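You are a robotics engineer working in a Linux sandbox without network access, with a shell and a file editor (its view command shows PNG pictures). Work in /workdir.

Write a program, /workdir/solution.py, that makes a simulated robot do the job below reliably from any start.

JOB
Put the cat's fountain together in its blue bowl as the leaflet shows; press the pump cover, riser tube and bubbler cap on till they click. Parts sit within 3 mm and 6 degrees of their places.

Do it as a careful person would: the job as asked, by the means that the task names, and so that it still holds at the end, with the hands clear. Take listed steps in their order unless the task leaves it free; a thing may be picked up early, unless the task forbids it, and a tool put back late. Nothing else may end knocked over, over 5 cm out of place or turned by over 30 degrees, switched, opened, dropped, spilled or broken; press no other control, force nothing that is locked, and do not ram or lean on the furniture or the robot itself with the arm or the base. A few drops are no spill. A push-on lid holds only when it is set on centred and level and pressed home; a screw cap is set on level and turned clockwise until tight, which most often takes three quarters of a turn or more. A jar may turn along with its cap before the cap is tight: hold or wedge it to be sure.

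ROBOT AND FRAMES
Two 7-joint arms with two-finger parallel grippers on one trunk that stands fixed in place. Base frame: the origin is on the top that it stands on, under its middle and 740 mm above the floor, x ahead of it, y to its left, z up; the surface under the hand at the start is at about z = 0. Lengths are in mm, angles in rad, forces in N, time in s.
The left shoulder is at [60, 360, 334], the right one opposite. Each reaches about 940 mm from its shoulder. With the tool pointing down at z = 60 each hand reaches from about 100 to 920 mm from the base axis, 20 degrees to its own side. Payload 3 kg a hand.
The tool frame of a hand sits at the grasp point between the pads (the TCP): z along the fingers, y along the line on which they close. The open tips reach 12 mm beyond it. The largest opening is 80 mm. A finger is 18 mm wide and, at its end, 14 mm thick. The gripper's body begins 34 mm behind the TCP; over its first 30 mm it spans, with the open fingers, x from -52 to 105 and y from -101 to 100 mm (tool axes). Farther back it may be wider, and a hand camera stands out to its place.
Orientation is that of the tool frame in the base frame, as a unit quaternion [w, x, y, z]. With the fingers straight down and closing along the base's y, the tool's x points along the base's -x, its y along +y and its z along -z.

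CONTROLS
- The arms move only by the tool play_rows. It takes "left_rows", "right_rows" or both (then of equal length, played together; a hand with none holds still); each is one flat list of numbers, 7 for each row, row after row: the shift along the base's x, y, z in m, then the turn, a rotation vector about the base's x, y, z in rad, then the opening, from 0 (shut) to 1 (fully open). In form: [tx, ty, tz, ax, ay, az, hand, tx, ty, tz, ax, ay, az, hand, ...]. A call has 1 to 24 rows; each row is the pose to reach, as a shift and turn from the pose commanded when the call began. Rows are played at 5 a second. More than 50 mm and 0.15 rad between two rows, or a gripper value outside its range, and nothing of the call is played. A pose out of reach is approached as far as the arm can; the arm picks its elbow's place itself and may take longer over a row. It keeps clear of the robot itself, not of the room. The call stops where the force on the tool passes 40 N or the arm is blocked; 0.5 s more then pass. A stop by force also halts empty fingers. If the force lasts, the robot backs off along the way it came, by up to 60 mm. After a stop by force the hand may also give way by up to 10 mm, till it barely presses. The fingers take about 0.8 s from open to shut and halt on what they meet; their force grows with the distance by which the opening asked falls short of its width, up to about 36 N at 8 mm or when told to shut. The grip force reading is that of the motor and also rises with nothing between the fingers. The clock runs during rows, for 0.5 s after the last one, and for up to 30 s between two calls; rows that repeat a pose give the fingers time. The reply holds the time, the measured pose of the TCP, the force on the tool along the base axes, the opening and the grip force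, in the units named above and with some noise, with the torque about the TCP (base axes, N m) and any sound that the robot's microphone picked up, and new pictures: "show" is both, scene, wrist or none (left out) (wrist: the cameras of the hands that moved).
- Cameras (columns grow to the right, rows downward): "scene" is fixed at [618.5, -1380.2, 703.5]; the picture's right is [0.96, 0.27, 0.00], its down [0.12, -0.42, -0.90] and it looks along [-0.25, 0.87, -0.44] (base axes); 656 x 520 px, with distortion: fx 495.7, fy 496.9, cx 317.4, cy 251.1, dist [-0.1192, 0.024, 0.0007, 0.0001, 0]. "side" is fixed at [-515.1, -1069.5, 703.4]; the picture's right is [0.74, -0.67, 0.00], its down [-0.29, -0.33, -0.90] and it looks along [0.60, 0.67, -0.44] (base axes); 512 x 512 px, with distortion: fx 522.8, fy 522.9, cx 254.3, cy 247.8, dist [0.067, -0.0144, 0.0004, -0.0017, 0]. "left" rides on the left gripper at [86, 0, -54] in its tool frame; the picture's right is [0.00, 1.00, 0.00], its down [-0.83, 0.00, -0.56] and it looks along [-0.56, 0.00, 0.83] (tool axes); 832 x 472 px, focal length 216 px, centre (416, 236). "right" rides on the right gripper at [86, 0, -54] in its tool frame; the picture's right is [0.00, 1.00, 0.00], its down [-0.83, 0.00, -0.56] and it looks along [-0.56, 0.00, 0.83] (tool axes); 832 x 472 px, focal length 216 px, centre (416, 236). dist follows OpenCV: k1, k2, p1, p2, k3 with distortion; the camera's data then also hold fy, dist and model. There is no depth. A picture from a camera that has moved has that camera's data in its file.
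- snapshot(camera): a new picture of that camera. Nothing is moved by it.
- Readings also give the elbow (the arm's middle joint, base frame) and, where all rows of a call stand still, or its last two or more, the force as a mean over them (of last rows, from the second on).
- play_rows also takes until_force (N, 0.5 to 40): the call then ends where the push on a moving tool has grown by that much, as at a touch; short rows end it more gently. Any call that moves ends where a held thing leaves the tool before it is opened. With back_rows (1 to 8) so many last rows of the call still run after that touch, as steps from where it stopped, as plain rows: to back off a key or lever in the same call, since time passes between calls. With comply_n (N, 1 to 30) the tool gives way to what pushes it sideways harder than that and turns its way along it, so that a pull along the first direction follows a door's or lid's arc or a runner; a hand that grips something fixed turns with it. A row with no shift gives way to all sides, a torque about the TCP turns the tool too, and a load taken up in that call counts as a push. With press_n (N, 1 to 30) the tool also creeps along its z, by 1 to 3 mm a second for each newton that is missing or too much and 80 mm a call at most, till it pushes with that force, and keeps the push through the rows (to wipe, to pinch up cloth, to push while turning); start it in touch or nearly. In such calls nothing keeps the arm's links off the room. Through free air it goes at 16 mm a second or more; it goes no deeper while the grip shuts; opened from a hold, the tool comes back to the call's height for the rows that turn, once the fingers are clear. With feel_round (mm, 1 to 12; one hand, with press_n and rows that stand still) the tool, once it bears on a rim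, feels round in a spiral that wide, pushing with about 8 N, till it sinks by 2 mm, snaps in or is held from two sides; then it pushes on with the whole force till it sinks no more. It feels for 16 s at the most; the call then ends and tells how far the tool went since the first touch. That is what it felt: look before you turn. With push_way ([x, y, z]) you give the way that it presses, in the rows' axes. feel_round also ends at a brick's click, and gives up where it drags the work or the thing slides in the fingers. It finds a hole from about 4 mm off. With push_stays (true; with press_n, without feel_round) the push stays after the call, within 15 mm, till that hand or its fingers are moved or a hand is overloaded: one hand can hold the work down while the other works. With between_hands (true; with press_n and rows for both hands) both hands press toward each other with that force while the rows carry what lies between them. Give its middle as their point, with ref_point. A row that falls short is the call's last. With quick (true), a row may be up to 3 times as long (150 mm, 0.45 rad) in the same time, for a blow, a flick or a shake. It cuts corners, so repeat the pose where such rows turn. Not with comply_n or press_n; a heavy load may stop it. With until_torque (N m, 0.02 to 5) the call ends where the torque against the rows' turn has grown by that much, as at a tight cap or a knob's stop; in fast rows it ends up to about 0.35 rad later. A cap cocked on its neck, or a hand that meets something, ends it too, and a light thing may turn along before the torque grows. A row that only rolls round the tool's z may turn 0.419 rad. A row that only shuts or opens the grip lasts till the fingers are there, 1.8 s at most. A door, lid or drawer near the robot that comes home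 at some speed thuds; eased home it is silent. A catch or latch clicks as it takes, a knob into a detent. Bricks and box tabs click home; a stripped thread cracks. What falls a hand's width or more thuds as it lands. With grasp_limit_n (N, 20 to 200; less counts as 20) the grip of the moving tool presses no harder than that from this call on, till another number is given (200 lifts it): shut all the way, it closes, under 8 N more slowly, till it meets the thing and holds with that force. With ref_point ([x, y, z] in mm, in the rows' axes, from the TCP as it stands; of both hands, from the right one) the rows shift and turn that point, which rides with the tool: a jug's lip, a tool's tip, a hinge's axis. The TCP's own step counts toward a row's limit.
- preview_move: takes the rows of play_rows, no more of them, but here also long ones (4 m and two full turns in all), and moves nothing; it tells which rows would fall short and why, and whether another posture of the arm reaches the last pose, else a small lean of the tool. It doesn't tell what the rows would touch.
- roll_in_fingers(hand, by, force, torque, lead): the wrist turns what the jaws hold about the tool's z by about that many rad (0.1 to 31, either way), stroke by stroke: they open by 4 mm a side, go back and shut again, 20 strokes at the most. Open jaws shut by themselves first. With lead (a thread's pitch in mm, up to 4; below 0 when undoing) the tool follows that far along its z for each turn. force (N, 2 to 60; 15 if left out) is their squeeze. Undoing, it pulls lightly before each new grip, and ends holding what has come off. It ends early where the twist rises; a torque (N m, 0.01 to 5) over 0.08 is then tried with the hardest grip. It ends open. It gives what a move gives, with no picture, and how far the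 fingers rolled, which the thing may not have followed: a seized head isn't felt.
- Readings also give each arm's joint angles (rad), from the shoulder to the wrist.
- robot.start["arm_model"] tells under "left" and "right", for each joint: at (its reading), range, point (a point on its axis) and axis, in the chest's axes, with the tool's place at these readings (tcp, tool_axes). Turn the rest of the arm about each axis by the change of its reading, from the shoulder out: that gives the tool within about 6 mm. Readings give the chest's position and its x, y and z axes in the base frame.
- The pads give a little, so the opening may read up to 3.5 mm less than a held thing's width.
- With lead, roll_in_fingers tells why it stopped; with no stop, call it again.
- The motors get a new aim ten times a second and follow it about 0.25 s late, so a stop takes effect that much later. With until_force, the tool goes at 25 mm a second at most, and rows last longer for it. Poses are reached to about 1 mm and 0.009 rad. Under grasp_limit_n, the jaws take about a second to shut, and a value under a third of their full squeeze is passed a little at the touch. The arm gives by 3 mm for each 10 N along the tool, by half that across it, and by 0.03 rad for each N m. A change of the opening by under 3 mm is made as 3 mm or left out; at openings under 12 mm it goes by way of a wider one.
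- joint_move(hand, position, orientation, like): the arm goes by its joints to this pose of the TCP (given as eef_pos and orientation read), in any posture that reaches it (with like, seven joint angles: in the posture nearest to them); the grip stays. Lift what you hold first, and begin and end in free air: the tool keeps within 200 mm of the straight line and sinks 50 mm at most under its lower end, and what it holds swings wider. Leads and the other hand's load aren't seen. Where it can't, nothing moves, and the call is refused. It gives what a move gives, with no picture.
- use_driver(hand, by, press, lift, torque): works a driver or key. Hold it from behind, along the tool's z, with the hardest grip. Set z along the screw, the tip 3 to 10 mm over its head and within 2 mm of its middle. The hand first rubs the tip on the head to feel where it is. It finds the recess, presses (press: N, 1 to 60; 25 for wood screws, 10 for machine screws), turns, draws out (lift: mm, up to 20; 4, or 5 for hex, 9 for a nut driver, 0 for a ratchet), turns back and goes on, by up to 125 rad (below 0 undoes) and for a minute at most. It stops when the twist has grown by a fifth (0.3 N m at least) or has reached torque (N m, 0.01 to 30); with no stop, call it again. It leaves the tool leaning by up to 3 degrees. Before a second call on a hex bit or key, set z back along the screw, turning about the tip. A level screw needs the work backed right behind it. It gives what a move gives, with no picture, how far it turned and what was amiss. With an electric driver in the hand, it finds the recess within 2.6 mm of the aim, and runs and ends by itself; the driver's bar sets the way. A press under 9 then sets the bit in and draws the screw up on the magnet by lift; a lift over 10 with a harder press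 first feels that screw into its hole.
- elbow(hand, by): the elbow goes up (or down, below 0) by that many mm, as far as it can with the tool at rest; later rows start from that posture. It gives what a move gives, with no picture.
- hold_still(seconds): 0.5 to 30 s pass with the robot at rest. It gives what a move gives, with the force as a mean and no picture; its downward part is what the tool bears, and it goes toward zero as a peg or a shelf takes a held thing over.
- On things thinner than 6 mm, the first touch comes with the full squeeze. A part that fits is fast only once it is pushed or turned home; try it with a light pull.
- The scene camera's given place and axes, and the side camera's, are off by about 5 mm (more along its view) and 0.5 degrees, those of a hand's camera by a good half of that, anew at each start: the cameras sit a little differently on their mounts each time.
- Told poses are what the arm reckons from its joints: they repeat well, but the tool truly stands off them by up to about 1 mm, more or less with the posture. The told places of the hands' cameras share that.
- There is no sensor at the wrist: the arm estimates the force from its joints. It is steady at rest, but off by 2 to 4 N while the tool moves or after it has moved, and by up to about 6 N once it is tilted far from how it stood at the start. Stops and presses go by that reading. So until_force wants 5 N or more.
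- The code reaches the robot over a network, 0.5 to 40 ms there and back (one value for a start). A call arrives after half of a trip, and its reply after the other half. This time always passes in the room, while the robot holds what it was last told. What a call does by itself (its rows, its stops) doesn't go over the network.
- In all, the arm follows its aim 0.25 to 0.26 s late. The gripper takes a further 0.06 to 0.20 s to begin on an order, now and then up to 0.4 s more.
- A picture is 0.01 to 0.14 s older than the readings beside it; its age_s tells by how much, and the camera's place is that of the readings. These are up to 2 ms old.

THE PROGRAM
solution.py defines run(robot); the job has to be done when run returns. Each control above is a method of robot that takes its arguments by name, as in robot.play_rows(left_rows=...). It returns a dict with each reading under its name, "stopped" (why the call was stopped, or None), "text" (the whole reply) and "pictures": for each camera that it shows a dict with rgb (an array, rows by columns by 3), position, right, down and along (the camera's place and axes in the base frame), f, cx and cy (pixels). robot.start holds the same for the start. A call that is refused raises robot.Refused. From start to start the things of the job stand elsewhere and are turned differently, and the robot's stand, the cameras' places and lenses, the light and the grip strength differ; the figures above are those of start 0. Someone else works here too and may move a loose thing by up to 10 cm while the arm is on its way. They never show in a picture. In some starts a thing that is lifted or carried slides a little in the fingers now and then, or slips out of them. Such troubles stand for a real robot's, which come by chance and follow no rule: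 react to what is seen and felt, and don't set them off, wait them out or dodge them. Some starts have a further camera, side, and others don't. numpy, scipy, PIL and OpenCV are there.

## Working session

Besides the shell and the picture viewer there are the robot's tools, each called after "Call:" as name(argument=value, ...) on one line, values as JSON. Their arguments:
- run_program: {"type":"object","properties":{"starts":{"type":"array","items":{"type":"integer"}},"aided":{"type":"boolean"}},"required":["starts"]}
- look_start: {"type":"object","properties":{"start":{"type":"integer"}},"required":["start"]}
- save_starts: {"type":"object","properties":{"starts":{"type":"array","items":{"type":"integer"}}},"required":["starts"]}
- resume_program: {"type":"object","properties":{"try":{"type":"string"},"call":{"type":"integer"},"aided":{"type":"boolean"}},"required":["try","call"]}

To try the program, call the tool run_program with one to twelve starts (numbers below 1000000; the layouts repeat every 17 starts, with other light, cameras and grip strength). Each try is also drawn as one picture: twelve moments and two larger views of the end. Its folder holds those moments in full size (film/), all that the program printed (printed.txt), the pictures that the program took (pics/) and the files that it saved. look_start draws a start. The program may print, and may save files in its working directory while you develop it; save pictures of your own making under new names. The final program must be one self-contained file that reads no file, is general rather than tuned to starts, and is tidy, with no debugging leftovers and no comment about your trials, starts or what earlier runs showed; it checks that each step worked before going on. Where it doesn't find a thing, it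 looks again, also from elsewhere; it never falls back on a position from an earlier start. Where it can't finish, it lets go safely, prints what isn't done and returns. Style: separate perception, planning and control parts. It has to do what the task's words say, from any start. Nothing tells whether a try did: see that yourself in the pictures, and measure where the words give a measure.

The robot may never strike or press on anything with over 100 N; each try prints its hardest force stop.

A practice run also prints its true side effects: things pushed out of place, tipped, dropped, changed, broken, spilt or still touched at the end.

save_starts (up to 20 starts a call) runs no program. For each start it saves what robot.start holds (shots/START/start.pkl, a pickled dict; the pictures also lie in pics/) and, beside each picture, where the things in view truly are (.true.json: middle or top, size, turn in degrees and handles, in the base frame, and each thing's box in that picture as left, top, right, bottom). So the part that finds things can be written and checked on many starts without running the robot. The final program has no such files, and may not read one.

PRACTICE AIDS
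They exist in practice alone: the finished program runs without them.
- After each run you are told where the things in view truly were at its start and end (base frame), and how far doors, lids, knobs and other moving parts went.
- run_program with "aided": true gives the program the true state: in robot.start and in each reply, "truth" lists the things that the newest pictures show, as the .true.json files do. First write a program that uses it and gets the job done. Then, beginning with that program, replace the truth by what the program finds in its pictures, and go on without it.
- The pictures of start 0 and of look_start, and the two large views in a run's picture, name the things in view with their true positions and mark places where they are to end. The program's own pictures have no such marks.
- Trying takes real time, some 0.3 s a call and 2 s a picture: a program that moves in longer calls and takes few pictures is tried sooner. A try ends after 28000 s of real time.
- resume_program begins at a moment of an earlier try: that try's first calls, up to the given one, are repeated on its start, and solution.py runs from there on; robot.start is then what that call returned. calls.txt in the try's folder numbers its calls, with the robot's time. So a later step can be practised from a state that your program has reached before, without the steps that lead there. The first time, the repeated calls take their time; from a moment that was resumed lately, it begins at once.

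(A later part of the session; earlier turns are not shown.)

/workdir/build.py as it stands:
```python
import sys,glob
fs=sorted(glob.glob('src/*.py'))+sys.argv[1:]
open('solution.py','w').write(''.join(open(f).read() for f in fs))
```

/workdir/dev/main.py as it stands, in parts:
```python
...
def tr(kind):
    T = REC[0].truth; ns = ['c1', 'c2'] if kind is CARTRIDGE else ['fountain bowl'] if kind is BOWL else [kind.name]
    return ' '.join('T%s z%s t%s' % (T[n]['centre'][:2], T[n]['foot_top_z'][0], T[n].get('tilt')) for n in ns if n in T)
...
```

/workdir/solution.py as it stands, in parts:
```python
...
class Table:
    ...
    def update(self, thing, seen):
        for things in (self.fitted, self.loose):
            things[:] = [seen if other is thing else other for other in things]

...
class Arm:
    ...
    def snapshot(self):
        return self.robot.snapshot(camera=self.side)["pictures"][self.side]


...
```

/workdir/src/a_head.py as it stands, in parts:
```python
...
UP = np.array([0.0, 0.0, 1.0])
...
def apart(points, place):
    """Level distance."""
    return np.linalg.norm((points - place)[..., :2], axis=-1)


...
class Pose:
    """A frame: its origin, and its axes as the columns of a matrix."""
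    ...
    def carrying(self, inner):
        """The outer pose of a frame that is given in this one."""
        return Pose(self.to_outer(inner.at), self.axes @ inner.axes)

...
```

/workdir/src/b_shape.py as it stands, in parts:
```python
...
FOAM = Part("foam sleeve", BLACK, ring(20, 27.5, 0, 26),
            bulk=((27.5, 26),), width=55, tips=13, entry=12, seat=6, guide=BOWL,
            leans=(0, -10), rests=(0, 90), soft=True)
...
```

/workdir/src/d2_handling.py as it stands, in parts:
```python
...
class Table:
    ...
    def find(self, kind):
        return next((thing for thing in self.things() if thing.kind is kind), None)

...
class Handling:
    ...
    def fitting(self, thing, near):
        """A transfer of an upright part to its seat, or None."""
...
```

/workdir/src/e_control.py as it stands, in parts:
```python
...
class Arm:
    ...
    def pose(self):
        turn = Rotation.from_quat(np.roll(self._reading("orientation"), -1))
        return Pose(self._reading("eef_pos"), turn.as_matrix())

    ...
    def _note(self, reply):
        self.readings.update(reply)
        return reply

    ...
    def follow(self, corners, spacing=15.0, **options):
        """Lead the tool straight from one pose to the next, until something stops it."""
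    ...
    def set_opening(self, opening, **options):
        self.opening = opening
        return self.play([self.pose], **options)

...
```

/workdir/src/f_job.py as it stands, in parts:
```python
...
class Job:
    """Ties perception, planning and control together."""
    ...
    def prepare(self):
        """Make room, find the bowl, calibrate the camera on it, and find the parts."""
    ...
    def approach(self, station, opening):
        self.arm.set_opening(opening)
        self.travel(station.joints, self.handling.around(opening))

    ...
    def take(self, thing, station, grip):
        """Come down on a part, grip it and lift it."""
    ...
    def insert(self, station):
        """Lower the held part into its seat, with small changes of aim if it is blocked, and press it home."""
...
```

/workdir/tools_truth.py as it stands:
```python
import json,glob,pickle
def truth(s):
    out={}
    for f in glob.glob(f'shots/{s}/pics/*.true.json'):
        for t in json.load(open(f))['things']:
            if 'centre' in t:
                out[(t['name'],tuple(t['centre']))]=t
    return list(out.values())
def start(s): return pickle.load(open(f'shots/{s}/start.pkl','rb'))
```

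```bash
cd /workdir && cat src/c3_survey.py; cat dev/main.py; cat dev/rec.py; cat dev/lg.sh
```

```text
def agreed(fits, within=5):
    """Of the fits to single pictures, the best pair that tells the same place, as one thing."""
    def backing(fit):
        return max((other.support for other in fits
                    if other is not fit and np.linalg.norm(other.middle - fit.middle) < within), default=0.0)

    best = max(fits, key=lambda fit: fit.support + 0.9 * backing(fit))
    return replace(best, support=(best.support + backing(best)) / 2)


def lacking(kinds, things):
    return list((Counter(kinds) - Counter(thing.kind for thing in things)).elements())


class Survey:
    """Finds things on the table in several pictures from above."""
    STEP = 5.0
    FOUND = 0.5
    SURE = 0.7

    def __init__(self, views, foot):
        self.views = views
        eyes = np.array([view.camera.at[:2] for view in views])
        ticks = [np.arange(low, high, self.STEP) for low, high in zip(eyes.min(0) - 240, eyes.max(0) + 260)]
        self.places = np.stack(np.meshgrid(*ticks, [0.0], indexing="ij"), -1)[:, :, 0]
        self.seen = [view.in_sight(self.places.reshape(-1, 3)).reshape(self.places.shape[:2]) for view in views]
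        self.bare = self._map([view.likeness(WOOD) for view in views]) > 0.3
        paper = ~self.bare & (self._map([view.likeness(WHITE) for view in views]) > 0.3)
        paper &= self.places[..., 0] > foot[0] + 200
        long_edge = minimum_filter(paper, (1, int(230 / self.STEP)), mode="constant")
        self.leaflet_x = self.places[long_edge, 0].min(initial=ticks[0][-1]) - self.STEP
        self.room = np.minimum(apart(self.places, foot) - 65, self.leaflet_x - self.places[..., 0])

    def _map(self, images):
        """For each place on the table, the highest value in the pictures that show it."""
        values = [view.read(image, view.project(self.places)) for view, image in zip(self.views, images)]
        return np.multiply(values, self.seen).max(axis=0)

    def unexplained(self, known):
        """The places where the table is not seen bare, though no known thing hides it."""
        places = self.places[~self.bare]
        for thing in known:
            places = places[apart(places, thing.middle) > thing.kind.shape.radius + thing.kind.shape.height / 2]
        return places

    def _nearest_views(self, place, known):
        """The three nearest views, those with a free line of sight first."""
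        solids = [(other.kind.shape.body, other.pose) for other in known]
        return sorted(self.views, key=lambda view: np.linalg.norm(view.camera.at - place)
                      - 400 * view.in_sight(place + circle(15, 8), solids).mean())[:3]

    def check(self, guess, known, span=3.0):
        """What the nearest pictures make of a thing that is thought to be near a place."""
        return agreed([sight([view], guess, (span, span, 0), (2, 2, 0, 0, 0), known, True)
                       for view in self._nearest_views(guess.pose.at, known)])

    def _peaks(self, kind, known, places, scores):
        """The free places that score highest in the three best views: (score, place), the best first."""
        radius = kind.shape.radius
        scores = np.sort(np.multiply(scores, self.seen), axis=0)
        scores = gaussian_filter(scores[-3:].mean(axis=0), radius / 4 / self.STEP) * (self.room > radius - 5)
        for other in known:
            scores *= apart(places, other.middle) > other.kind.shape.radius + radius - 12
        peaks = (scores == maximum_filter(scores, int(3 + radius / 4))) & (scores > 0.2 * scores.max())
        return sorted(zip(scores[peaks], places[peaks]), key=lambda peak: -peak[0])[:14]

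    def _upright_peaks(self, kind, known):
        """Places that have a kind's colour, with wood or bowl round it."""
        inside = np.vstack([circle(radius - 2.5, share * top, 6) for radius, top in kind.bulk for share in (0.2, 0.8)])
        outside = circle(kind.shape.radius + 14, 0)
        return self._peaks(kind, known, self.places, [
            view.mean_round(view.likeness(kind.colour), self.places, inside)
            * (0.25 + view.mean_round(view.ground, self.places, outside)) for view in self.views])

    def traces(self, kind, known, earlier_views, clutter):
        """Places on the table or on something wide that have a kind's colour, above all if it is new there.

        Where the earlier pictures showed clutter, only what is new counts.
        """
        places, core = self.places.copy(), min(kind.shape.radius, kind.shape.height / 2)
        for other in known:
            if other.kind.wide:
                on_it = apart(places, other.middle) < other.kind.shape.radius - 5
                places[on_it, 2] = np.maximum(places[on_it, 2], other.pose.at[2] + 5)
        inside = np.vstack([circle(0.6 * kind.size, core, 6), circle(0.3 * kind.size, 1.4 * core, 3)])
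        changes = [(view, view.novelty(earlier_views)) for view in self.views]
        images = [np.sqrt(view.likeness(kind.colour)) * (0.05 + change) * (1 - view.ground) for view, change in changes]
        scores = [view.mean_round(image, places, inside) for view, image in zip(self.views, images)]
        small = [other for other in known if not other.kind.wide]
        return [place for _, place in self._peaks(kind, small, places, scores)
                if apart(clutter, place).min(initial=np.inf) > 8
                or max(shown(view, change, place + inside, []) for view, change in changes) > 0.2]

    def find_bowl(self):
        """The bowl or None, as well as a camera that is not yet calibrated tells."""
        for _, place in self._upright_peaks(BOWL, [])[:3]:
            seen = agreed([sight([view], Thing(BOWL, upright(place)), (24, 24, 9), (3, 3, 3, 2, 2))
                           for view in self._nearest_views(place, [])], 14)
            if seen.support > SEEN:
                return Thing(BOWL, upright(seen.pose.at * (1, 1, 0)), seen.support)
        return None

    def _candidates(self, kind, known, wanted):
        """Upright things of a kind that the pictures bear out, each with its merit."""
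        found = []
        for score, place in self._upright_peaks(kind, known):
            thing = self.check(Thing(kind, upright(place)), known, 9 + kind.shape.radius / 3)
            if GLIMPSED < thing.support < self.SURE:
                thing = max(thing, self.check(thing, known), key=lambda fit: fit.support)
            if thing.support > self.FOUND:
                found.append((thing.support + 0.5 * min(score, 0.5), thing))
            if sum(other.support > self.SURE for _, other in found) >= wanted:
                break
        return found

    def inventory(self, kinds, expected, fitted, unsure=None):
        """The loose things of these kinds: those that are still where expected, and upright ones found anew.

        The unsure kind may have fallen, and is not looked for on the table, as these pictures could mistake its way up.
        """
        found = [thing for thing in expected if self.check(thing, fitted).support > self.FOUND]
        missing = lacking(kinds, found)
        found += self.find([kind for kind in missing if kind not in (IMPELLER, unsure)], fitted + found)
        if IMPELLER in missing:
            in_stands = [self.check(Thing(IMPELLER, thing.pose.carrying(IN_STAND)), fitted + [thing], 0)
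                         for thing in found if thing.kind is STAND]
            found += [thing for thing in in_stands if thing.support > self.FOUND]
        return found

    def find(self, kinds, known):
        """As many as can be found of the listed kinds of thing, the large ones first."""
        found, missing = [], list(kinds)
        for wide in (True, False):
            group = [kind for kind in dict.fromkeys(kinds) if kind.wide == wide]
            offers = [offer for kind in group for offer in self._candidates(kind, known + found, kinds.count(kind))]
            for _, thing in sorted(offers, key=lambda offer: -offer[0]):
                if thing.kind in missing and not any(thing.overlaps(other) for other in found):
                    found.append(thing)
                    missing.remove(thing.kind)
        return found

# ---- development only: logging of the job ----
import functools, traceback, sys
def tshort(t):
    if t is None: return None
    if isinstance(t, Thing): return '%s %s tilt%.1f s%.2f' % (t.kind.name.split()[-1][:5], np.round(t.pose.at, 1), np.degrees(t.tilt), t.support)
    if isinstance(t, Pose): return str(np.round(t.at, 1))
    if isinstance(t, Transfer): return 'lean %.0f h %.0f %.0f roll %.0f put %s q %s %s' % (np.degrees(np.arctan2(t.grip.axes[0, 2], -t.grip.axes[2, 2])), np.degrees(yaw_of(t.take.frame)), np.degrees(yaw_of(t.put.frame)), np.degrees(np.arccos(t.take.frame.axes[2, 2].clip(-1, 1))), np.round(t.put.frame.at), t.take.joints, t.put.joints)
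    if isinstance(t, (list, tuple)): return '; '.join(str(tshort(u)) for u in t)
    return str(t)[:60]
REC = [None]; JOB = [None]
def logged(owner, name, show=None, tag=False):
    f = getattr(owner, name) if owner else globals()[name]
    @functools.wraps(f)
    def g(*a, **k):
        r = REC[0]
        if tag: r.tag = name + '_' + (JOB[0].to_do[0].name.split()[-1] if JOB[0].to_do else '')
        t0 = time.time(); out = f(*a, **k)
        if show: r.note(name, show(out, *a), *(['%.0fs' % (time.time() - t0)] if time.time() - t0 > 3 else []))
        return out
    setattr(owner, name, g) if owner else globals().__setitem__(name, g)
def tr(kind):
    T = REC[0].truth; ns = ['c1', 'c2'] if kind is CARTRIDGE else ['fountain bowl'] if kind is BOWL else [kind.name]
    return ' '.join('T%s z%s t%s' % (T[n]['centre'][:2], T[n]['foot_top_z'][0], T[n].get('tilt')) for n in ns if n in T)
_look = Job.look
def look(s):
    r = REC[0]; r.extra = dict(mount=m6(s.mount).tolist(), held=s.held and (s.held.kind.name, m6(s.held.pose).tolist()),
        things=[(t.kind.name, m6(t.pose).tolist()) for t in s.table.things()])
    r.tag = sys._getframe(1 + 2 * (sys._getframe(1).f_code.co_name == 'look_from' and sys._getframe(2).f_code.co_name == 'view_of')).f_code.co_name + '_' + (s.to_do[0].name.split()[-1] if s.to_do else '')
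    return _look(s)
Job.look = look
_sight = sight; LAST = []
def sight(*a, **k):
    out = _sight(*a, **k); LAST.append(out); del LAST[:-5]; return out
logged(None, 'calibrate', lambda o, *a: '%s %s' % (m6(o[0]), tshort(o[1])))
logged(Survey, 'inventory', lambda o, *a: tshort(o))
logged(Handling, 'fitting', lambda o, s, t, *a: '===== %s %s' % (tshort(t), tshort(o)))
logged(Handling, 'staging', lambda o, *a: tshort(o))
logged(Handling, 'making_room', lambda o, *a: o)
logged(Job, 'slide_bowl', lambda o, s, *a: tshort(LAST[-2:]) + tr(BOWL))
logged(Planner, 'route', lambda o, s, a, b, ar, lv=False: '%s %s' % (o and len(o), lv))
logged(Job, 'examine', lambda o, s, g: '%s -> %s %s | %s %s' % (g.spot.round(), tshort(o), o and o.middle.round(), tr(g.kind), g.kind.name.split()[-1]))
logged(Job, 'confirm', lambda o, *a: tshort(o) + ' ' + tr(o.kind))
logged(Job, 'watch_held', lambda o, s, v: '%s in grip %s %s s%.2f %.2f' % (o.kind.name.split()[-1][:5], s.grip.carrying(s.held.pose).at, tiltof(s.grip.carrying(s.held.pose)), LAST[-2].support, LAST[-1].support))
logged(Job, 'aim', lambda o, s: tshort(o) + ' | ' + tshort([l for l in LAST[-3:] if l.kind.name != s.held.kind.name]))
logged(Job, 'check_seated', lambda o, s, l: tshort([x for x in LAST if x.kind is l.kind]) + ' ' + tr(l.kind))
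_T = Trouble.__init__
def _init(s, *a):
    _T(s, *a); REC[0] and REC[0].note('!!!!! TROUBLE', *a, '| last:', tshort(LAST[-2:]))
Trouble.__init__ = _init
_install = Job.install
def install(s):
    save(s, 'pre'); _install(s)
    if len(s.table.fitted) > UPTO: raise StopIteration
def save(s, tag):
    pickle.dump(dict(mount=m6(s.mount), fitted=[(t.kind.name, m6(t.pose)) for t in s.table.fitted], loose=[(t.kind.name, m6(t.pose)) for t in s.table.loose], leaflet_x=s.table.leaflet_x, at_bowl=s.at_bowl), open('state_%d_%d.pkl' % (len(s.table.fitted) - 1, REC[0].n), 'wb'))
Job.install = install
UPTO = 99
def run(robot):
    REC[0] = Recorder(robot); JOB[0] = j = Job(REC[0]); t0 = time.time()
    try: j.run()
    except StopIteration: pass
    except Exception: print(traceback.format_exc()[-900:])
    print('real %.0f s, robot %.0f s' % (time.time() - t0, REC[0].state['time']))


# ---- development only: recorder ----
import pickle, time
np.set_printoptions(precision=2, suppress=True, linewidth=170)
class Recorder:
    def __init__(s, robot):
        s._r = robot; s.start = robot.start; s.Refused = robot.Refused; s.n = 0; s.state = {}; s.truth = {}; s.tag = ''; s.log = []; s.extra = {}
        s._upd(robot.start)
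    def _upd(s, r):
        s.state.update({k: v for k, v in r.items() if k.startswith(('left_', 'right_', 'time'))})
        for t in r.get('truth', []):
            if 'size' in t:
                n = t['name']
                if n == 'charcoal cartridge':
                    ks = [m for m in ('c1', 'c2') if m in s.truth]
                    d = [np.linalg.norm(np.subtract(s.truth[m]['centre'], t['centre'])) for m in ks]
                    n = 'c%d' % (len(ks) + 1) if len(ks) < 2 and min(d + [99]) > 20 else ks[int(np.argmin(d))]
                s.truth[n] = t
    def __getattr__(s, name):
        f = getattr(s._r, name)
        def call(**kw):
            s.n += 1
            try: r = f(**kw)
            except s.Refused as e:
                s.log.append((s.n, name, 'REFUSED %s' % e, np.round(kw.get('like', 0), 2))); s._flush(); raise
            s._upd(r)
            if name == 'snapshot':
                pic = r['pictures'][kw['camera']]
                nm = 's%03d_%s' % (s.n, s.tag or kw['camera'])
                cv2.imwrite(nm + '.png', pic['rgb'][:, :, ::-1])
                pickle.dump({**s.state, 'truth': r.get('truth'), 'cam': {k: v for k, v in pic.items() if k != 'rgb'}, 'hand': kw['camera'], **s.extra}, open(nm + '.pkl', 'wb'))
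                s.log.append((s.n, name, nm))
            else:
                h = kw.get('hand') or ('left' if 'left_rows' in kw else 'right')
                extra = [l for l in r['text'].split('\n') if not l.startswith(('left_', 'right_', 'chest', 'time', 'truth', 'right joints allow', 'head pan', 'stopped in', 'stops so', 'left joints allow'))]
                opts = {k: v for k, v in kw.items() if k not in ('left_rows', 'right_rows', 'hand', 'position', 'orientation', 'like')}
                st = s.state
                s.log.append((s.n, name, h[0], 't', st['time'], st[h + '_eef_pos'], 'q', np.round(st[h + '_joint angles'], 2).tolist(), 'F', st[h + '_force'], 'w', st[h + '_grip_width'], st[h + '_gripper_force'], opts or '', (r['stopped'] or '')[:90], extra or ''))
            s._flush()
            return r
        return call
    def _flush(s):
        with open('log.txt', 'a') as f:
            for l in s.log: print(*l, file=f)
        s.log = []

    def note(s, *a):
        s.log.append(('   #',) + a); s._flush()
def m6(p): return np.r_[p.at, 100 * Rotation.from_matrix(p.axes).as_rotvec()]
def tiltof(p): return np.degrees(p.axes[:2, 2])
#!/bin/bash
# short log: notes and calls with options.  usage: lg.sh RUNPREFIX [width]
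f=runs/$1/log.txt
grep -v -e ' snapshot ' $f | grep -e '#' -e '{' -e REFUSED -e stopped -e heard -e short | sed -E "s/ q \[[^]]*\] F/ F/; s/play_rows r //; s/  +/ /g; s/\[ /[/g; s/'//g; s/, push_way: \[0, 0, -1\]//" | cut -c1-${2:-200}
```

```bash
cd /workdir && grep -n "grasp_limit_n" runs/027_start312/log.txt | sed -E "s/ q \[[^]]*\] F/ F/" | cut -c1-260; echo; sed -n '/^80 /,/^88 /p' runs/027_start312/log.txt | sed -E "s/ q \[[^]]*\] F/ F/" | cut -c1-330; echo ---; for d in runs/026_start* runs/027_start*; do echo -n "$d: "; grep "grasp_limit_n" $d/log.txt | awk '{for(i=1;i<=NF;i++) if($i=="w") printf "%s/%s ", $(i+1), $(i+2)}'; echo; done
```

```text
43:28 play_rows r t 45.0 [268.4, -152.5, 21.8] F [0.4, 1.3, 0.3] w 30.4 28.2 {'grasp_limit_n': 40}  
70:46 play_rows r t 66.7 [166.5, -493.6, 33.9] F [0.3, -0.1, 1.8] w 17.9 28.4 {'grasp_limit_n': 40}  
97:64 play_rows r t 91.2 [150.7, -190.8, 16.0] F [0.2, -0.1, 0.2] w 31.3 27.9 {'grasp_limit_n': 40}  
125:83 play_rows r t 115.2 [213.8, -577.9, 23.7] F [-0.1, 2.4, 0.4] w 42.7 9.0 {'grasp_limit_n': 40} stopped in row 1 (right hand): the held thing left the tool; the commanded pose is now the 
160:108 play_rows r t 151.4 [214.0, -577.4, 24.2] F [0.6, 1.4, 0.1] w 44.9 1.4 {'grasp_limit_n': 40} stopped in row 1 (right hand): the held thing left the tool; the commanded pose is now the 
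194:132 play_rows r t 186.1 [213.9, -576.2, 23.3] F [0.8, 2.5, 0.3] w 42.5 8.2 {'grasp_limit_n': 40} stopped in row 1 (right hand): the held thing left the tool; the commanded pose is now the 
228:156 play_rows r t 223.9 [212.4, -576.3, 24.7] F [-0.3, 1.7, -0.4] w 43.0 10.7 {'grasp_limit_n': 40} stopped in row 1 (right hand): the held thing left the tool; the commanded pose is now the 
262:180 play_rows r t 256.9 [213.4, -575.4, 23.2] F [0.7, 0.5, 1.5] w 43.7 11.9 {'grasp_limit_n': 40} stopped in row 1 (right hand): the held thing left the tool; the commanded pose is now the 
296:204 play_rows r t 291.3 [212.9, -575.3, 24.3] F [-0.4, 0.5, 1.7] w 42.2 7.1 {'grasp_limit_n': 40} stopped in row 1 (right hand): the held thing left the tool; the commanded pose is now the 
331:229 play_rows r t 329.2 [213.9, -575.5, 24.0] F [0.2, 0.6, 0.5] w 42.5 8.6 {'grasp_limit_n': 40} stopped in row 1 (right hand): the held thing left the tool; the commanded pose is now the 

80 joint_move r t 112.4 [213.8, -578.2, 49.2] F [1.5, 0.8, -0.1] w 67.2 0.1   
81 snapshot s081_fetch_sleeve
   # confirm sleev [ 213.8 -578.3   -0. ] tilt0.0 s0.84 T[213.0, -579.0] z0.0 t0
82 play_rows r t 114.0 [213.8, -577.9, 23.2] F [0.5, 0.2, 0.5] w 67.2 0.1 {'until_force': 10}  
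83 play_rows r t 115.2 [213.8, -577.9, 23.7] F [-0.1, 2.4, 0.4] w 42.7 9.0 {'grasp_limit_n': 40} stopped in row 1 (right hand): the held thing left the tool; the commanded pose is now the 
84 play_rows r t 116.1 [213.8, -577.9, 23.6] F [-0.2, 2.3, 0.3] w 67.3 0.2   
85 play_rows r t 117.4 [214.0, -578.3, 49.8] F [0.1, 1.1, -2.3] w 67.3 0.0   
   # !!!!! TROUBLE the fingers missed it | last: sleev [ 213.8 -578.3   -0. ] tilt0.0 s0.84; sleev [ 213.8 -578.3   -0. ] tilt0.0 s0.84
86 play_rows r t 120.3 [213.9, -578.0, 109.6] F [0.9, 0.7, -1.5] w 67.3 0.1 {'until_force': 15}  
87 play_rows r t 121.2 [214.0, -578.1, 109.4] F [0.3, 0.9, -1.6] w 80.1 0.0   
   # route 1 False
88 joint_move r t 123.2 [279.8, -766.3, 142.9] F [-1.0, 1.6, -2.7] w 80.1 0.0   
---
runs/026_start200: 30.0/43.5 31.1/43.5 17.8/44.3 30.7/44.2 48.8/2.1 17.8/43.9 41.1/44.0 38.1/43.9 38.5/44.2 27.4/44.6 52.9/43.4 22.6/44.0 
runs/026_start201: 30.9/39.9 5.5/23.1 17.7/40.4 17.9/39.6 5.2/22.8 30.9/40.3 49.9/4.0 17.7/40.3 41.1/39.7 38.2/39.9 38.2/40.0 27.0/40.3 54.1/40.4 22.6/39.4 
runs/026_start202: 30.9/37.0 5.4/20.7 5.4/18.4 17.4/37.5 18.0/37.1 5.4/17.2 30.6/37.1 49.2/1.9 18.0/37.2 41.4/36.8 38.4/37.0 38.1/36.5 26.7/37.0 52.8/37.3 22.8/37.6 
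runs/026_start203: 5.4/16.9 4.6/16.7 30.5/28.5 31.0/28.1 5.3/17.0 5.0/16.5 5.0/16.9 17.8/28.1 18.0/28.4 5.0/16.6 31.3/27.6 48.8/2.0 18.0/27.8 40.3/27.7 38.4/28.0 38.3/27.9 26.8/27.7 52.2/28.0 23.2/27.9 
runs/026_start204: 30.4/29.9 17.6/29.7 18.0/29.9 31.2/29.4 49.8/2.2 17.6/29.6 40.2/30.6 38.4/30.2 38.4/29.2 26.8/30.0 53.2/30.0 22.8/30.4 
runs/026_start205: 5.5/17.8 30.0/28.4 31.2/29.0 5.3/17.2 17.5/28.4 18.0/29.1 31.4/28.5 49.2/1.1 18.0/29.3 41.3/29.1 38.4/29.2 38.4/29.4 27.4/28.5 52.6/28.7 23.0/29.1 
runs/026_start206: 30.2/41.6 30.2/41.4 31.0/41.2 30.7/40.7 30.2/40.7 17.5/40.8 31.0/40.6 49.9/3.4 18.0/40.9 40.1/41.2 38.2/41.0 38.4/41.2 27.1/40.5 52.3/41.2 23.0/40.9 
runs/026_start207: 5.4/19.8 30.4/39.5 30.8/38.6 5.2/21.3 17.6/39.4 17.8/38.9 31.2/38.9 47.6/3.8 17.8/38.7 41.2/39.0 38.2/38.8 38.4/38.9 27.2/38.6 52.8/39.1 23.2/39.0 
runs/026_start208: 30.8/35.1 5.4/21.7 17.7/34.7 17.8/34.3 5.4/18.0 30.8/34.6 49.2/1.8 17.8/34.3 40.2/34.6 38.2/34.8 38.2/34.6 27.4/35.0 27.4/34.9 51.8/35.6 23.1/35.1 
runs/026_start209: 5.5/17.9 30.7/28.7 30.4/29.0 5.0/18.1 17.8/29.5 31.3/29.5 46.6/3.3 17.8/29.1 41.6/29.3 38.2/28.6 38.6/28.9 26.9/29.4 52.5/29.1 23.1/28.3 
runs/026_start210: 30.9/43.0 17.7/42.5 31.1/42.9 49.6/2.1 18.0/42.9 41.1/43.0 38.2/43.1 38.1/42.7 27.2/42.9 51.9/43.4 23.0/42.6 
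runs/026_start211: 30.3/27.0 31.2/27.3 17.7/26.7 18.0/27.0 31.2/26.8 42.9/9.8 49.8/2.4 18.0/27.1 41.4/26.6 38.7/27.3 38.7/27.1 26.7/26.0 52.5/26.8 23.1/26.7 
runs/027_start300: 30.4/22.9 31.2/22.8 18.2/22.3 30.9/23.2 48.9/1.3 17.7/23.0 17.9/23.2 40.3/23.2 40.3/22.8 38.7/22.2 38.2/23.2 38.5/22.9 38.7/23.5 38.5/22.7 38.5/23.0 27.3/22.7 53.8/22.9 52.5/22.9 22.9/22.9 23.4/23.5 23.4/23.3 
runs/027_start301: 5.3/31.1 30.6/31.2 30.7/30.9 4.3/30.9 17.9/30.9 17.9/31.4 31.0/31.1 49.8/2.0 
runs/027_start302: 30.2/31.8 30.6/31.7 17.9/31.7 31.2/32.3 49.4/2.3 17.8/32.2 41.3/32.1 41.3/31.9 38.2/32.1 38.4/31.8 38.2/31.9 38.6/31.8 27.4/31.9 
runs/027_start303: 5.3/39.3 30.7/39.2 30.2/38.7 5.3/39.3 5.2/39.1 5.3/39.2 17.6/39.1 17.7/39.0 5.2/39.4 5.3/38.8 30.8/39.0 49.2/1.2 49.9/3.9 17.9/39.0 16.6/38.9 17.9/39.1 41.2/38.7 41.2/39.2 38.2/38.8 38.0/38.7 38.3/39.3 27.1/39.0 27.1/39.3 53.0/39.2 23.1/38.7 23.0/39.0 
runs/027_start304: 31.0/35.0 5.3/35.1 17.4/34.5 17.7/35.1 5.3/34.8 31.0/35.1 50.8/6.7 18.0/35.5 18.0/34.9 41.5/35.2 
runs/027_start305: 5.3/27.7 30.5/27.9 30.8/28.5 4.2/27.9 4.2/28.3 4.2/28.1 4.2/27.3 17.6/27.7 17.9/28.6 4.2/27.3 31.4/27.7 50.1/1.6 17.9/28.0 40.3/28.0 41.2/28.0 38.4/27.7 
runs/027_start306: 30.6/24.3 17.8/24.9 18.8/25.0 0.0/17.6 0.0/19.5 
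runs/027_start307: 5.2/40.9 30.0/40.5 31.0/40.6 4.0/41.1 17.4/41.0 17.8/40.8 31.2/40.5 49.8/3.1 49.4/1.7 17.8/41.2 5.2/40.9 17.0/40.9 16.6/41.0 17.8/40.9 40.2/41.3 40.2/41.1 38.4/40.8 38.2/41.0 38.2/40.8 37.8/41.1 38.2/40.9 27.0/41.1 27.0/40.6 52.6/41.0 52.2/41.1 52.2/40.7 22.8/41.2 22.8/41.3 22.8/40.7 23.0/41.2 
runs/027_start308: 30.2/37.8 30.2/38.0 17.4/38.1 17.9/38.1 30.8/37.5 49.3/2.0 17.9/37.7 41.2/37.8 38.2/37.9 38.1/37.7 38.2/37.9 38.5/38.3 27.3/37.6 
runs/027_start312: 30.4/28.2 17.9/28.4 31.3/27.9 42.7/9.0 44.9/1.4 42.5/8.2 43.0/10.7 43.7/11.9 42.2/7.1 42.5/8.6 
```

```bash
cd /workdir && grep -n -A3 -B1 "^8[123] " runs/027_start312/calls.txt | head -20; head -5 runs/027_start312/calls.txt; cat > dev/foam1.py <<'EOF'
import numpy as np
def run(robot):
    def rows(ws, dz=0, **k):
        r = robot.play_rows(right_rows=[x for w in ws for x in (0, 0, dz / 1000, 0, 0, 0, w / 80)], **k)
        return '%.1f/%.1f%s' % (r['right_grip_width'], r['right_gripper_force'], '!' if r['stopped'] else '')
    def still():
        r = robot.hold_still(seconds=0.5)
        return '%.1f/%.1f' % (r['right_grip_width'], r['right_gripper_force'])
    for lim in (40, 200):
        for target in (49, 52, 51, 50, 47, 45):
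            print('one', lim, target, rows([target], grasp_limit_n=lim), still(), end=' | '); rows([67]); print(rows([target], grasp_limit_n=lim), still()); rows([67])
    for lim in (40, 200):
        for _ in range(2):
            print('rows', lim, rows([64, 61, 58, 55, 52, 49], grasp_limit_n=lim), still()); rows([67])
            print('calls', lim, *[rows([w], grasp_limit_n=lim) for w in (58, 55, 52, 49)], still()); rows([67])
            print('two', lim, *[rows([w], grasp_limit_n=lim) for w in (58, 49)], still()); rows([67])
            print('reopen', lim, *[rows([w], grasp_limit_n=lim) for w in (49, 49, 49)], still()); rows([67])
            print('moving', lim, rows([49] * 5, dz=0.3, grasp_limit_n=lim), still()); rows([67], dz=-0.3)
EOF
cp dev/foam1.py solution.py
```

```text
80-80 112.4 s joint_move
81:81 112.4 s snapshot
82:82 114.0 s play_rows
83:83 115.2 s play_rows
84-84 116.1 s play_rows
85-85 117.4 s play_rows
86-86 120.3 s play_rows
1 1.9 s joint_move
2 4.2 s joint_move
3 6.7 s joint_move
4 6.7 s snapshot
5 8.2 s joint_move
```

Call:
resume_program(try="027_start312", call=82, aided=true)

```text
start 312: the program ran to its end; ended at 277 s after 156 calls; force stops 0; side effects: none; picture: runs/028_start312/film.png
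truly, at the start (base frame, mm): fountain bowl middle [311.0, -349.0, 30.0], turned -90.0 degrees; pump motor middle [268.0, -153.0, 11.0], turned -87.0 degrees; impeller middle [167.0, -494.0, 18.0], turned -110.0 degrees; foam sleeve middle [213.0, -579.0, 13.0], turned -87.0 degrees; filter holder middle [375.0, -560.0, 11.0], turned -65.0 degrees; charcoal cartridge middle [129.0, -559.0, 8.0], turned -75.0 degrees; charcoal cartridge middle [177.0, -726.0, 8.0], turned -99.0 degrees; drinking disc middle [394.0, -135.0, 11.0], turned -94.0 degrees; spout cup middle [141.0, -66.0, 14.0], turned -77.0 degrees; pump cover middle [151.0, -191.0, 15.0], turned -125.0 degrees; riser tube middle [402.0, -712.0, 35.0], turned -120.0 degrees; bubbler cap middle [205.0, -779.0, 8.0], turned -102.0 degrees; fountain leaflet middle [607.0, -278.0, 133.0], turned -90.0 degrees; impeller stand middle [167.0, -494.0, 6.0], turned -110.0 degrees; white clothespin middle [235.0, 15.0, 8.0], turned 14.0 degrees
truly, at the end (base frame, mm): fountain bowl middle [311.0, -349.0, 30.0], turned -90.0 degrees; pump motor middle [311.0, -349.0, 17.0], turned -116.0 degrees; foam sleeve middle [215.0, -575.0, 13.0], turned -76.0 degrees; filter holder middle [375.0, -560.0, 11.0], turned -65.0 degrees; charcoal cartridge middle [129.0, -559.0, 8.0], turned -75.0 degrees; charcoal cartridge middle [177.0, -726.0, 8.0], turned -99.0 degrees; drinking disc middle [394.0, -135.0, 11.0], turned -94.0 degrees; spout cup middle [141.0, -66.0, 14.0], turned -77.0 degrees; pump cover middle [311.0, -349.0, 39.0], turned -139.0 degrees; riser tube middle [402.0, -712.0, 35.0], turned -120.0 degrees; bubbler cap middle [205.0, -779.0, 8.0], turned -102.0 degrees; impeller stand middle [167.0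, -494.0, 6.0], turned -110.0 degrees; yellow t-shirt middle [416.0, 261.0, 2.0], its own corners (two of the hem, then the upper outer ends) [[166.0, 398.0, 2.0], [207.0, 67.0, 2.0], [561.0, 24.0, 3.0], [499.0, 525.0, 3.0]], the middle of its top edge [617.0, 285.0, 2.0], 100% lying open; white clothespin middle [235.0, 15.0, 8.0], turned 14.0 degrees; folded blue t-shirt middle [448.0, 672.0, 31.0], turned -89.0 degrees; folded green t-shirt middle [446.0, 675.0, 10.0], turned -91.0 degrees
one 40 49 42.7/9.5! 48.8/2.3 | 47.3/3.4! 48.5/2.9
one 40 52 51.2/1.1 51.2/1.1 | 51.2/1.2! 51.0/0.9
one 40 51 44.2/8.3! 50.7/3.0 | 49.3/1.8! 52.2/7.5
one 40 50 43.5/8.5! 50.0/1.3 | 47.1/2.7! 50.0/1.1
one 40 47 44.9/4.1! 46.2/6.4 | 45.6/4.2! 45.2/3.4
one 40 45 39.4/11.8! 44.7/5.8 | 44.2/3.3! 44.0/3.9
one 200 49 48.3/1.6! 48.1/1.6 | 47.4/2.4! 47.3/2.3
one 200 52 50.8/2.7 50.5/1.4 | 50.7/1.9 50.7/1.7
one 200 51 51.3/1.4 51.2/1.4 | 50.5/2.2 50.5/1.6
one 200 50 43.5/8.2! 50.3/1.3 | 48.5/1.8! 48.5/2.1
one 200 47 45.2/3.9! 47.8/5.7 | 45.4/3.7! 48.3/7.4
one 200 45 44.4/4.0! 44.2/3.5 | 43.9/4.5! 43.9/3.2
rows 40 46.9/2.9! 48.3/6.3
calls 40 58.1/0.1 55.3/0.0 50.3/1.3 44.7/2.3! 48.8/1.9
two 40 57.6/0.1 47.4/2.9! 50.8/2.3
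reopen 40 46.6/2.5! 49.3/1.5 49.1/2.1 49.3/2.1
moving 40 46.8/3.4! 48.5/1.3
rows 40 46.9/2.7! 48.6/3.4
calls 40 58.0/0.2 55.1/0.1 51.9/0.1 42.3/8.0! 48.6/2.1
two 40 58.5/0.0 46.8/2.7! 49.5/2.9
reopen 40 46.9/2.5! 44.0/12.2 48.8/2.1 48.6/1.3
moving 40 49.1/1.1! 49.1/0.6
rows 200 46.9/2.8! 47.9/6.2
calls 200 58.5/0.1 55.4/0.0 52.4/0.1 48.5/1.8! 48.6/2.0
two 200 57.6/0.2 49.1/1.5 49.1/1.4
reopen 200 47.4/3.1! 48.5/3.2 47.9/1.7 47.9/1.2
moving 200 47.4/3.2! 50.3/0.3
rows 200 46.8/2.8! 48.6/0.9
calls 200 57.6/0.2 54.6/0.0 52.0/0.6 42.7/8.2! 49.5/1.3
two 200 57.5/0.1 47.3/3.1! 49.5/5.2
reopen 200 42.7/7.9! 49.1/0.9 49.1/1.3 49.1/1.2
moving 200 46.9/3.2! 48.6/2.0
```

```bash
cd /workdir; cat > dev/foam1.py <<'EOF'
import numpy as np
def run(robot):
    st = {}
    def fmt(r):
        st.update(r)
        return '%.1f/%.1f%s' % (r['right_grip_width'], r['right_gripper_force'], '!' if r['stopped'] else '')
    def rows(ws, **k):
        return fmt(robot.play_rows(right_rows=[x for w in ws for x in (0, 0, 0, 0, 0, 0, w / 80)], **k))
    def goto(p, w):
        out = []
        for _ in range(4):
            d = (np.array(p) - st['right_eef_pos']) / 1000
            n = int(np.linalg.norm(d) / 0.01) + 1
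            r = robot.play_rows(right_rows=[float(x) for k in range(1, n + 1) for x in (*(d * k / n), 0, 0, 0, w / 80)])
            out.append(fmt(r))
            if not r['stopped']: break
        return '>'.join(out)
    def still():
        return fmt(robot.hold_still(seconds=0.5))
    def foam():
        r = robot.snapshot(camera='right')
        return [t['centre'] for t in r['truth'] if t['name'] == 'foam sleeve']
    rows([67]); home = np.array(st['right_eef_pos'])
    for target, keep in ((49, True), (49, False), (47, True), (51, True)):
        for _ in range(5):
            a = [rows([target], grasp_limit_n=40), still()]
            w = target if keep else min(target, st['right_grip_width'])
            a += [goto(home + (0, 0, 25), w), still(), goto(home + (30, 30, 25), w), goto(home + (0, 0, 25), w), still()]
            f = foam()
            a += [goto(home, w)]; rows([67])
            print(target, keep, *a, f)
            home[:2] = f[0][:2]; goto(home, 67)
EOF
cp dev/foam1.py solution.py
```

```text
(no output)
```

Call:
resume_program(try="027_start312", call=82, aided=true)

```text
start 312: the program ran to its end; ended at 347 s after 229 calls; force stops 9, the hardest at 58 N; side effects: none; picture: runs/029_start312/film.png
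truly, at the start (base frame, mm): fountain bowl middle [311.0, -349.0, 30.0], turned -90.0 degrees; pump motor middle [268.0, -153.0, 11.0], turned -87.0 degrees; impeller middle [167.0, -494.0, 18.0], turned -110.0 degrees; foam sleeve middle [213.0, -579.0, 13.0], turned -87.0 degrees; filter holder middle [375.0, -560.0, 11.0], turned -65.0 degrees; charcoal cartridge middle [129.0, -559.0, 8.0], turned -75.0 degrees; charcoal cartridge middle [177.0, -726.0, 8.0], turned -99.0 degrees; drinking disc middle [394.0, -135.0, 11.0], turned -94.0 degrees; spout cup middle [141.0, -66.0, 14.0], turned -77.0 degrees; pump cover middle [151.0, -191.0, 15.0], turned -125.0 degrees; riser tube middle [402.0, -712.0, 35.0], turned -120.0 degrees; bubbler cap middle [205.0, -779.0, 8.0], turned -102.0 degrees; fountain leaflet middle [607.0, -278.0, 133.0], turned -90.0 degrees; impeller stand middle [167.0, -494.0, 6.0], turned -110.0 degrees; white clothespin middle [235.0, 15.0, 8.0], turned 14.0 degrees
truly, at the end (base frame, mm): fountain bowl middle [311.0, -349.0, 30.0], turned -90.0 degrees; pump motor middle [311.0, -349.0, 17.0], turned -116.0 degrees; foam sleeve middle [228.0, -572.0, 27.0], turned -139.0 degrees; filter holder middle [375.0, -560.0, 11.0], turned -65.0 degrees; charcoal cartridge middle [129.0, -559.0, 8.0], turned -75.0 degrees; charcoal cartridge middle [177.0, -726.0, 8.0], turned -99.0 degrees; drinking disc middle [394.0, -135.0, 11.0], turned -94.0 degrees; spout cup middle [141.0, -66.0, 14.0], turned -77.0 degrees; pump cover middle [311.0, -349.0, 39.0], turned -139.0 degrees; riser tube middle [402.0, -712.0, 35.0], turned -120.0 degrees; bubbler cap middle [205.0, -779.0, 8.0], turned -102.0 degrees; impeller stand middle [167.0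, -494.0, 6.0], turned -110.0 degrees; yellow t-shirt middle [416.0, 261.0, 2.0], its own corners (two of the hem, then the upper outer ends) [[166.0, 398.0, 2.0], [207.0, 67.0, 2.0], [561.0, 24.0, 3.0], [499.0, 525.0, 3.0]], the middle of its top edge [617.0, 285.0, 2.0], 100% lying open; white clothespin middle [235.0, 15.0, 8.0], turned 14.0 degrees; folded blue t-shirt middle [448.0, 672.0, 31.0], turned -89.0 degrees; folded green t-shirt middle [446.0, 675.0, 10.0], turned -91.0 degrees
49 True 47.9/2.6! 47.8/1.7 47.8/2.6 47.8/2.3 47.8/2.4 47.8/2.3 47.8/2.3 47.9/2.6 [[213.0, -577.0, 38.0]]
49 True 42.5/8.8! 48.6/2.3 48.6/2.0 48.6/2.1 48.6/1.7 48.6/1.3 48.6/2.1 48.6/2.3 [[213.0, -577.0, 37.0]]
49 True 47.3/3.1! 48.5/3.5 47.9/2.2 47.9/2.7 47.9/2.6 47.9/2.4 47.9/1.8 47.9/2.1 [[212.0, -576.0, 38.0]]
49 True 46.8/3.0! 49.3/1.2 48.3/2.3 48.3/2.0 48.3/1.9 48.3/2.4 48.3/1.8 48.5/2.7 [[211.0, -576.0, 33.0]]
49 True 47.9/2.4! 47.8/2.4 47.8/2.3 47.8/2.2 47.8/2.0 47.8/2.2 47.8/1.9 47.8/2.1 [[211.0, -576.0, 39.0]]
49 False 42.8/9.4! 49.0/2.4 49.0/0.0 49.0/0.0 49.0/0.2 49.0/0.1 49.0/0.0 49.0/0.1!>49.0/0.5!>49.0/0.1!>49.0/0.5! [[211.0, -575.0, 13.0]]
49 False 46.8/3.2! 48.6/0.8 49.0/1.2 48.6/1.1 48.6/1.6 48.6/1.3 48.6/1.3 49.0/2.1!>49.5/3.3 [[209.0, -573.0, 28.0]]
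49 False 49.6/4.9 49.8/4.5 50.2/6.8 50.0/5.5 49.6/4.6 49.6/4.9 49.6/5.2 50.0/5.6 [[208.0, -573.0, 35.0]]
49 False 50.2/3.9 50.2/6.7 41.8/6.8!>48.6/0.2 48.6/0.1 48.6/0.0 48.6/0.1 48.6/0.1 48.6/0.0!>48.6/0.2!>48.6/0.1!>48.6/0.0! [[208.0, -573.0, 13.0]]
49 False 48.6/0.1 48.6/0.2 48.6/0.0 48.6/0.0 48.6/0.1 48.6/0.0 48.6/0.1 48.5/0.1 [[208.0, -596.0, 34.0]]
47 True 46.8/0.0 46.8/0.0 46.8/0.0 46.8/0.1 46.8/0.0 46.8/0.0 46.8/0.1 46.8/0.1 [[229.0, -598.0, 28.0]]
47 True 46.8/0.0 46.8/0.1 46.8/0.1 46.8/0.1 46.8/0.1 46.8/0.2 46.8/0.0 46.8/0.0 [[233.0, -590.0, 27.0]]
47 True 46.8/0.1 46.8/0.1 46.8/0.2 46.8/0.1 46.8/0.1 46.8/0.0 46.8/0.0 46.8/0.0 [[234.0, -584.0, 27.0]]
47 True 46.8/0.2 46.8/0.1 46.8/0.0 46.8/0.0 46.8/0.0 46.8/0.1 46.8/0.1 46.8/0.1 [[234.0, -579.0, 27.0]]
47 True 46.8/0.0 46.8/0.2 46.8/0.1 46.8/0.2 46.8/0.0 46.8/0.1 46.8/0.0 46.8/0.0 [[235.0, -575.0, 27.0]]
51 True 50.8/0.1 50.8/0.0 50.8/0.0 50.8/0.0 50.8/0.0 50.8/0.1 50.8/0.0 50.8/0.0 [[235.0, -570.0, 27.0]]
51 True 50.8/0.0 50.8/0.1 50.8/0.0 50.8/0.0 50.8/0.1 50.8/0.1 50.8/0.1 50.8/0.2 [[233.0, -569.0, 27.0]]
51 True 50.8/0.0 50.8/0.1 50.8/0.1 50.8/0.1 50.8/0.1 50.8/0.0 50.8/0.0 50.8/0.0 [[232.0, -569.0, 27.0]]
51 True 50.8/0.1 50.8/0.1 50.8/0.1 50.8/0.1 50.8/0.1 50.8/0.0 50.8/0.2 50.8/0.1 [[230.0, -571.0, 27.0]]
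51 True 50.8/0.0 50.8/0.1 50.8/0.2 50.8/0.1 50.8/0.0 50.8/0.0 50.8/0.1 50.8/0.0 [[228.0, -572.0, 27.0]]
```

```bash
cd /workdir && python3 - <<'EOF'
import sys; sys.path.insert(0,'.')
from tools_truth import truth
for s in range(17):
    T=truth(s)
    f=[t for t in (T.values() if isinstance(T,dict) else T) if t.get('name')=='foam sleeve']
    print(s, f[0]['centre'] if f else T.get('foam sleeve'), end='; ')
EOF
cat > dev/foam2.py <<'EOF'


def run(robot):
    j = Job(robot); arm = j.arm
    j.prepare()
    thing = j.table.find(FOAM); tr = j.handling.fitting(thing, j.at_bowl)
    j.approach(tr.take, 67)
    axes = tr.take.frame.carrying(tr.grip).axes
    def foam():
        r = robot.snapshot(camera='right')
        return [t for t in r['truth'] if t['name'] == 'foam sleeve'][0]
    def fmt(r): return '%.1f/%.1f%s' % (r['right_grip_width'], r['right_gripper_force'], '!' if r['stopped'] else '')
    def still(): return fmt(arm._note(robot.hold_still(seconds=0.5)))
    def goto(*ps, **k): return fmt(arm.follow([Pose(np.array(p, float), axes) for p in ps], 10.0, **k))
    res = {}
    for n in range(40):
        target, z = [(49, 24), (46, 24), (43, 24), (51.5, 24), (49, 21.5)][n % 5]
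        f = foam()
        if f.get('tilt', 0) > 8 or f['centre'][2] > 15 or apart(np.array(f['centre']), thing.pose.at) > 15: print('lost', f['centre'], f.get('tilt')); break
        home = np.array([*f['centre'][:2], z]); back = np.array([*thing.pose.at[:2], z])
        goto(home + 25 * UP, home)
        a = [fmt(arm.set_opening(target, grasp_limit_n=40)), still()]
        a += [goto(home + 25 * UP), goto(home + (8, 8, 45), back + (-8, -8, 25), back + 25 * UP), still()]
        g = foam(); sunk = 38 - g['centre'][2]
        if sunk < 20: goto(back + max(sunk, 0) * UP, until_force=6)
        arm.set_opening(67); goto(back + 25 * UP) if sunk < 20 else None
        res.setdefault((target, z), []).append(int(sunk))
        if sunk > 2: print(target, z, *a, sunk)
    print(res)
EOF
python3 build.py dev/foam2.py
```

```text
0 [225.0, -563.0, 13.0]; 1 [221.0, -539.0, 13.0]; 2 [184.0, -546.0, 13.0]; 3 [225.0, -563.0, 13.0]; 4 [222.0, -570.0, 13.0]; 5 [195.0, -562.0, 13.0]; 6 [213.0, -579.0, 13.0]; 7 [218.0, -574.0, 13.0]; 8 [170.0, -605.0, 13.0]; 9 [201.0, -554.0, 13.0]; 10 [202.0, -559.0, 13.0]; 11 [211.0, -607.0, 13.0]; 12 [225.0, -563.0, 13.0]; 13 [225.0, -563.0, 13.0]; 14 [203.0, -546.0, 13.0]; 15 [225.0, -563.0, 13.0]; 16 [225.0, -563.0, 13.0]; 
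```

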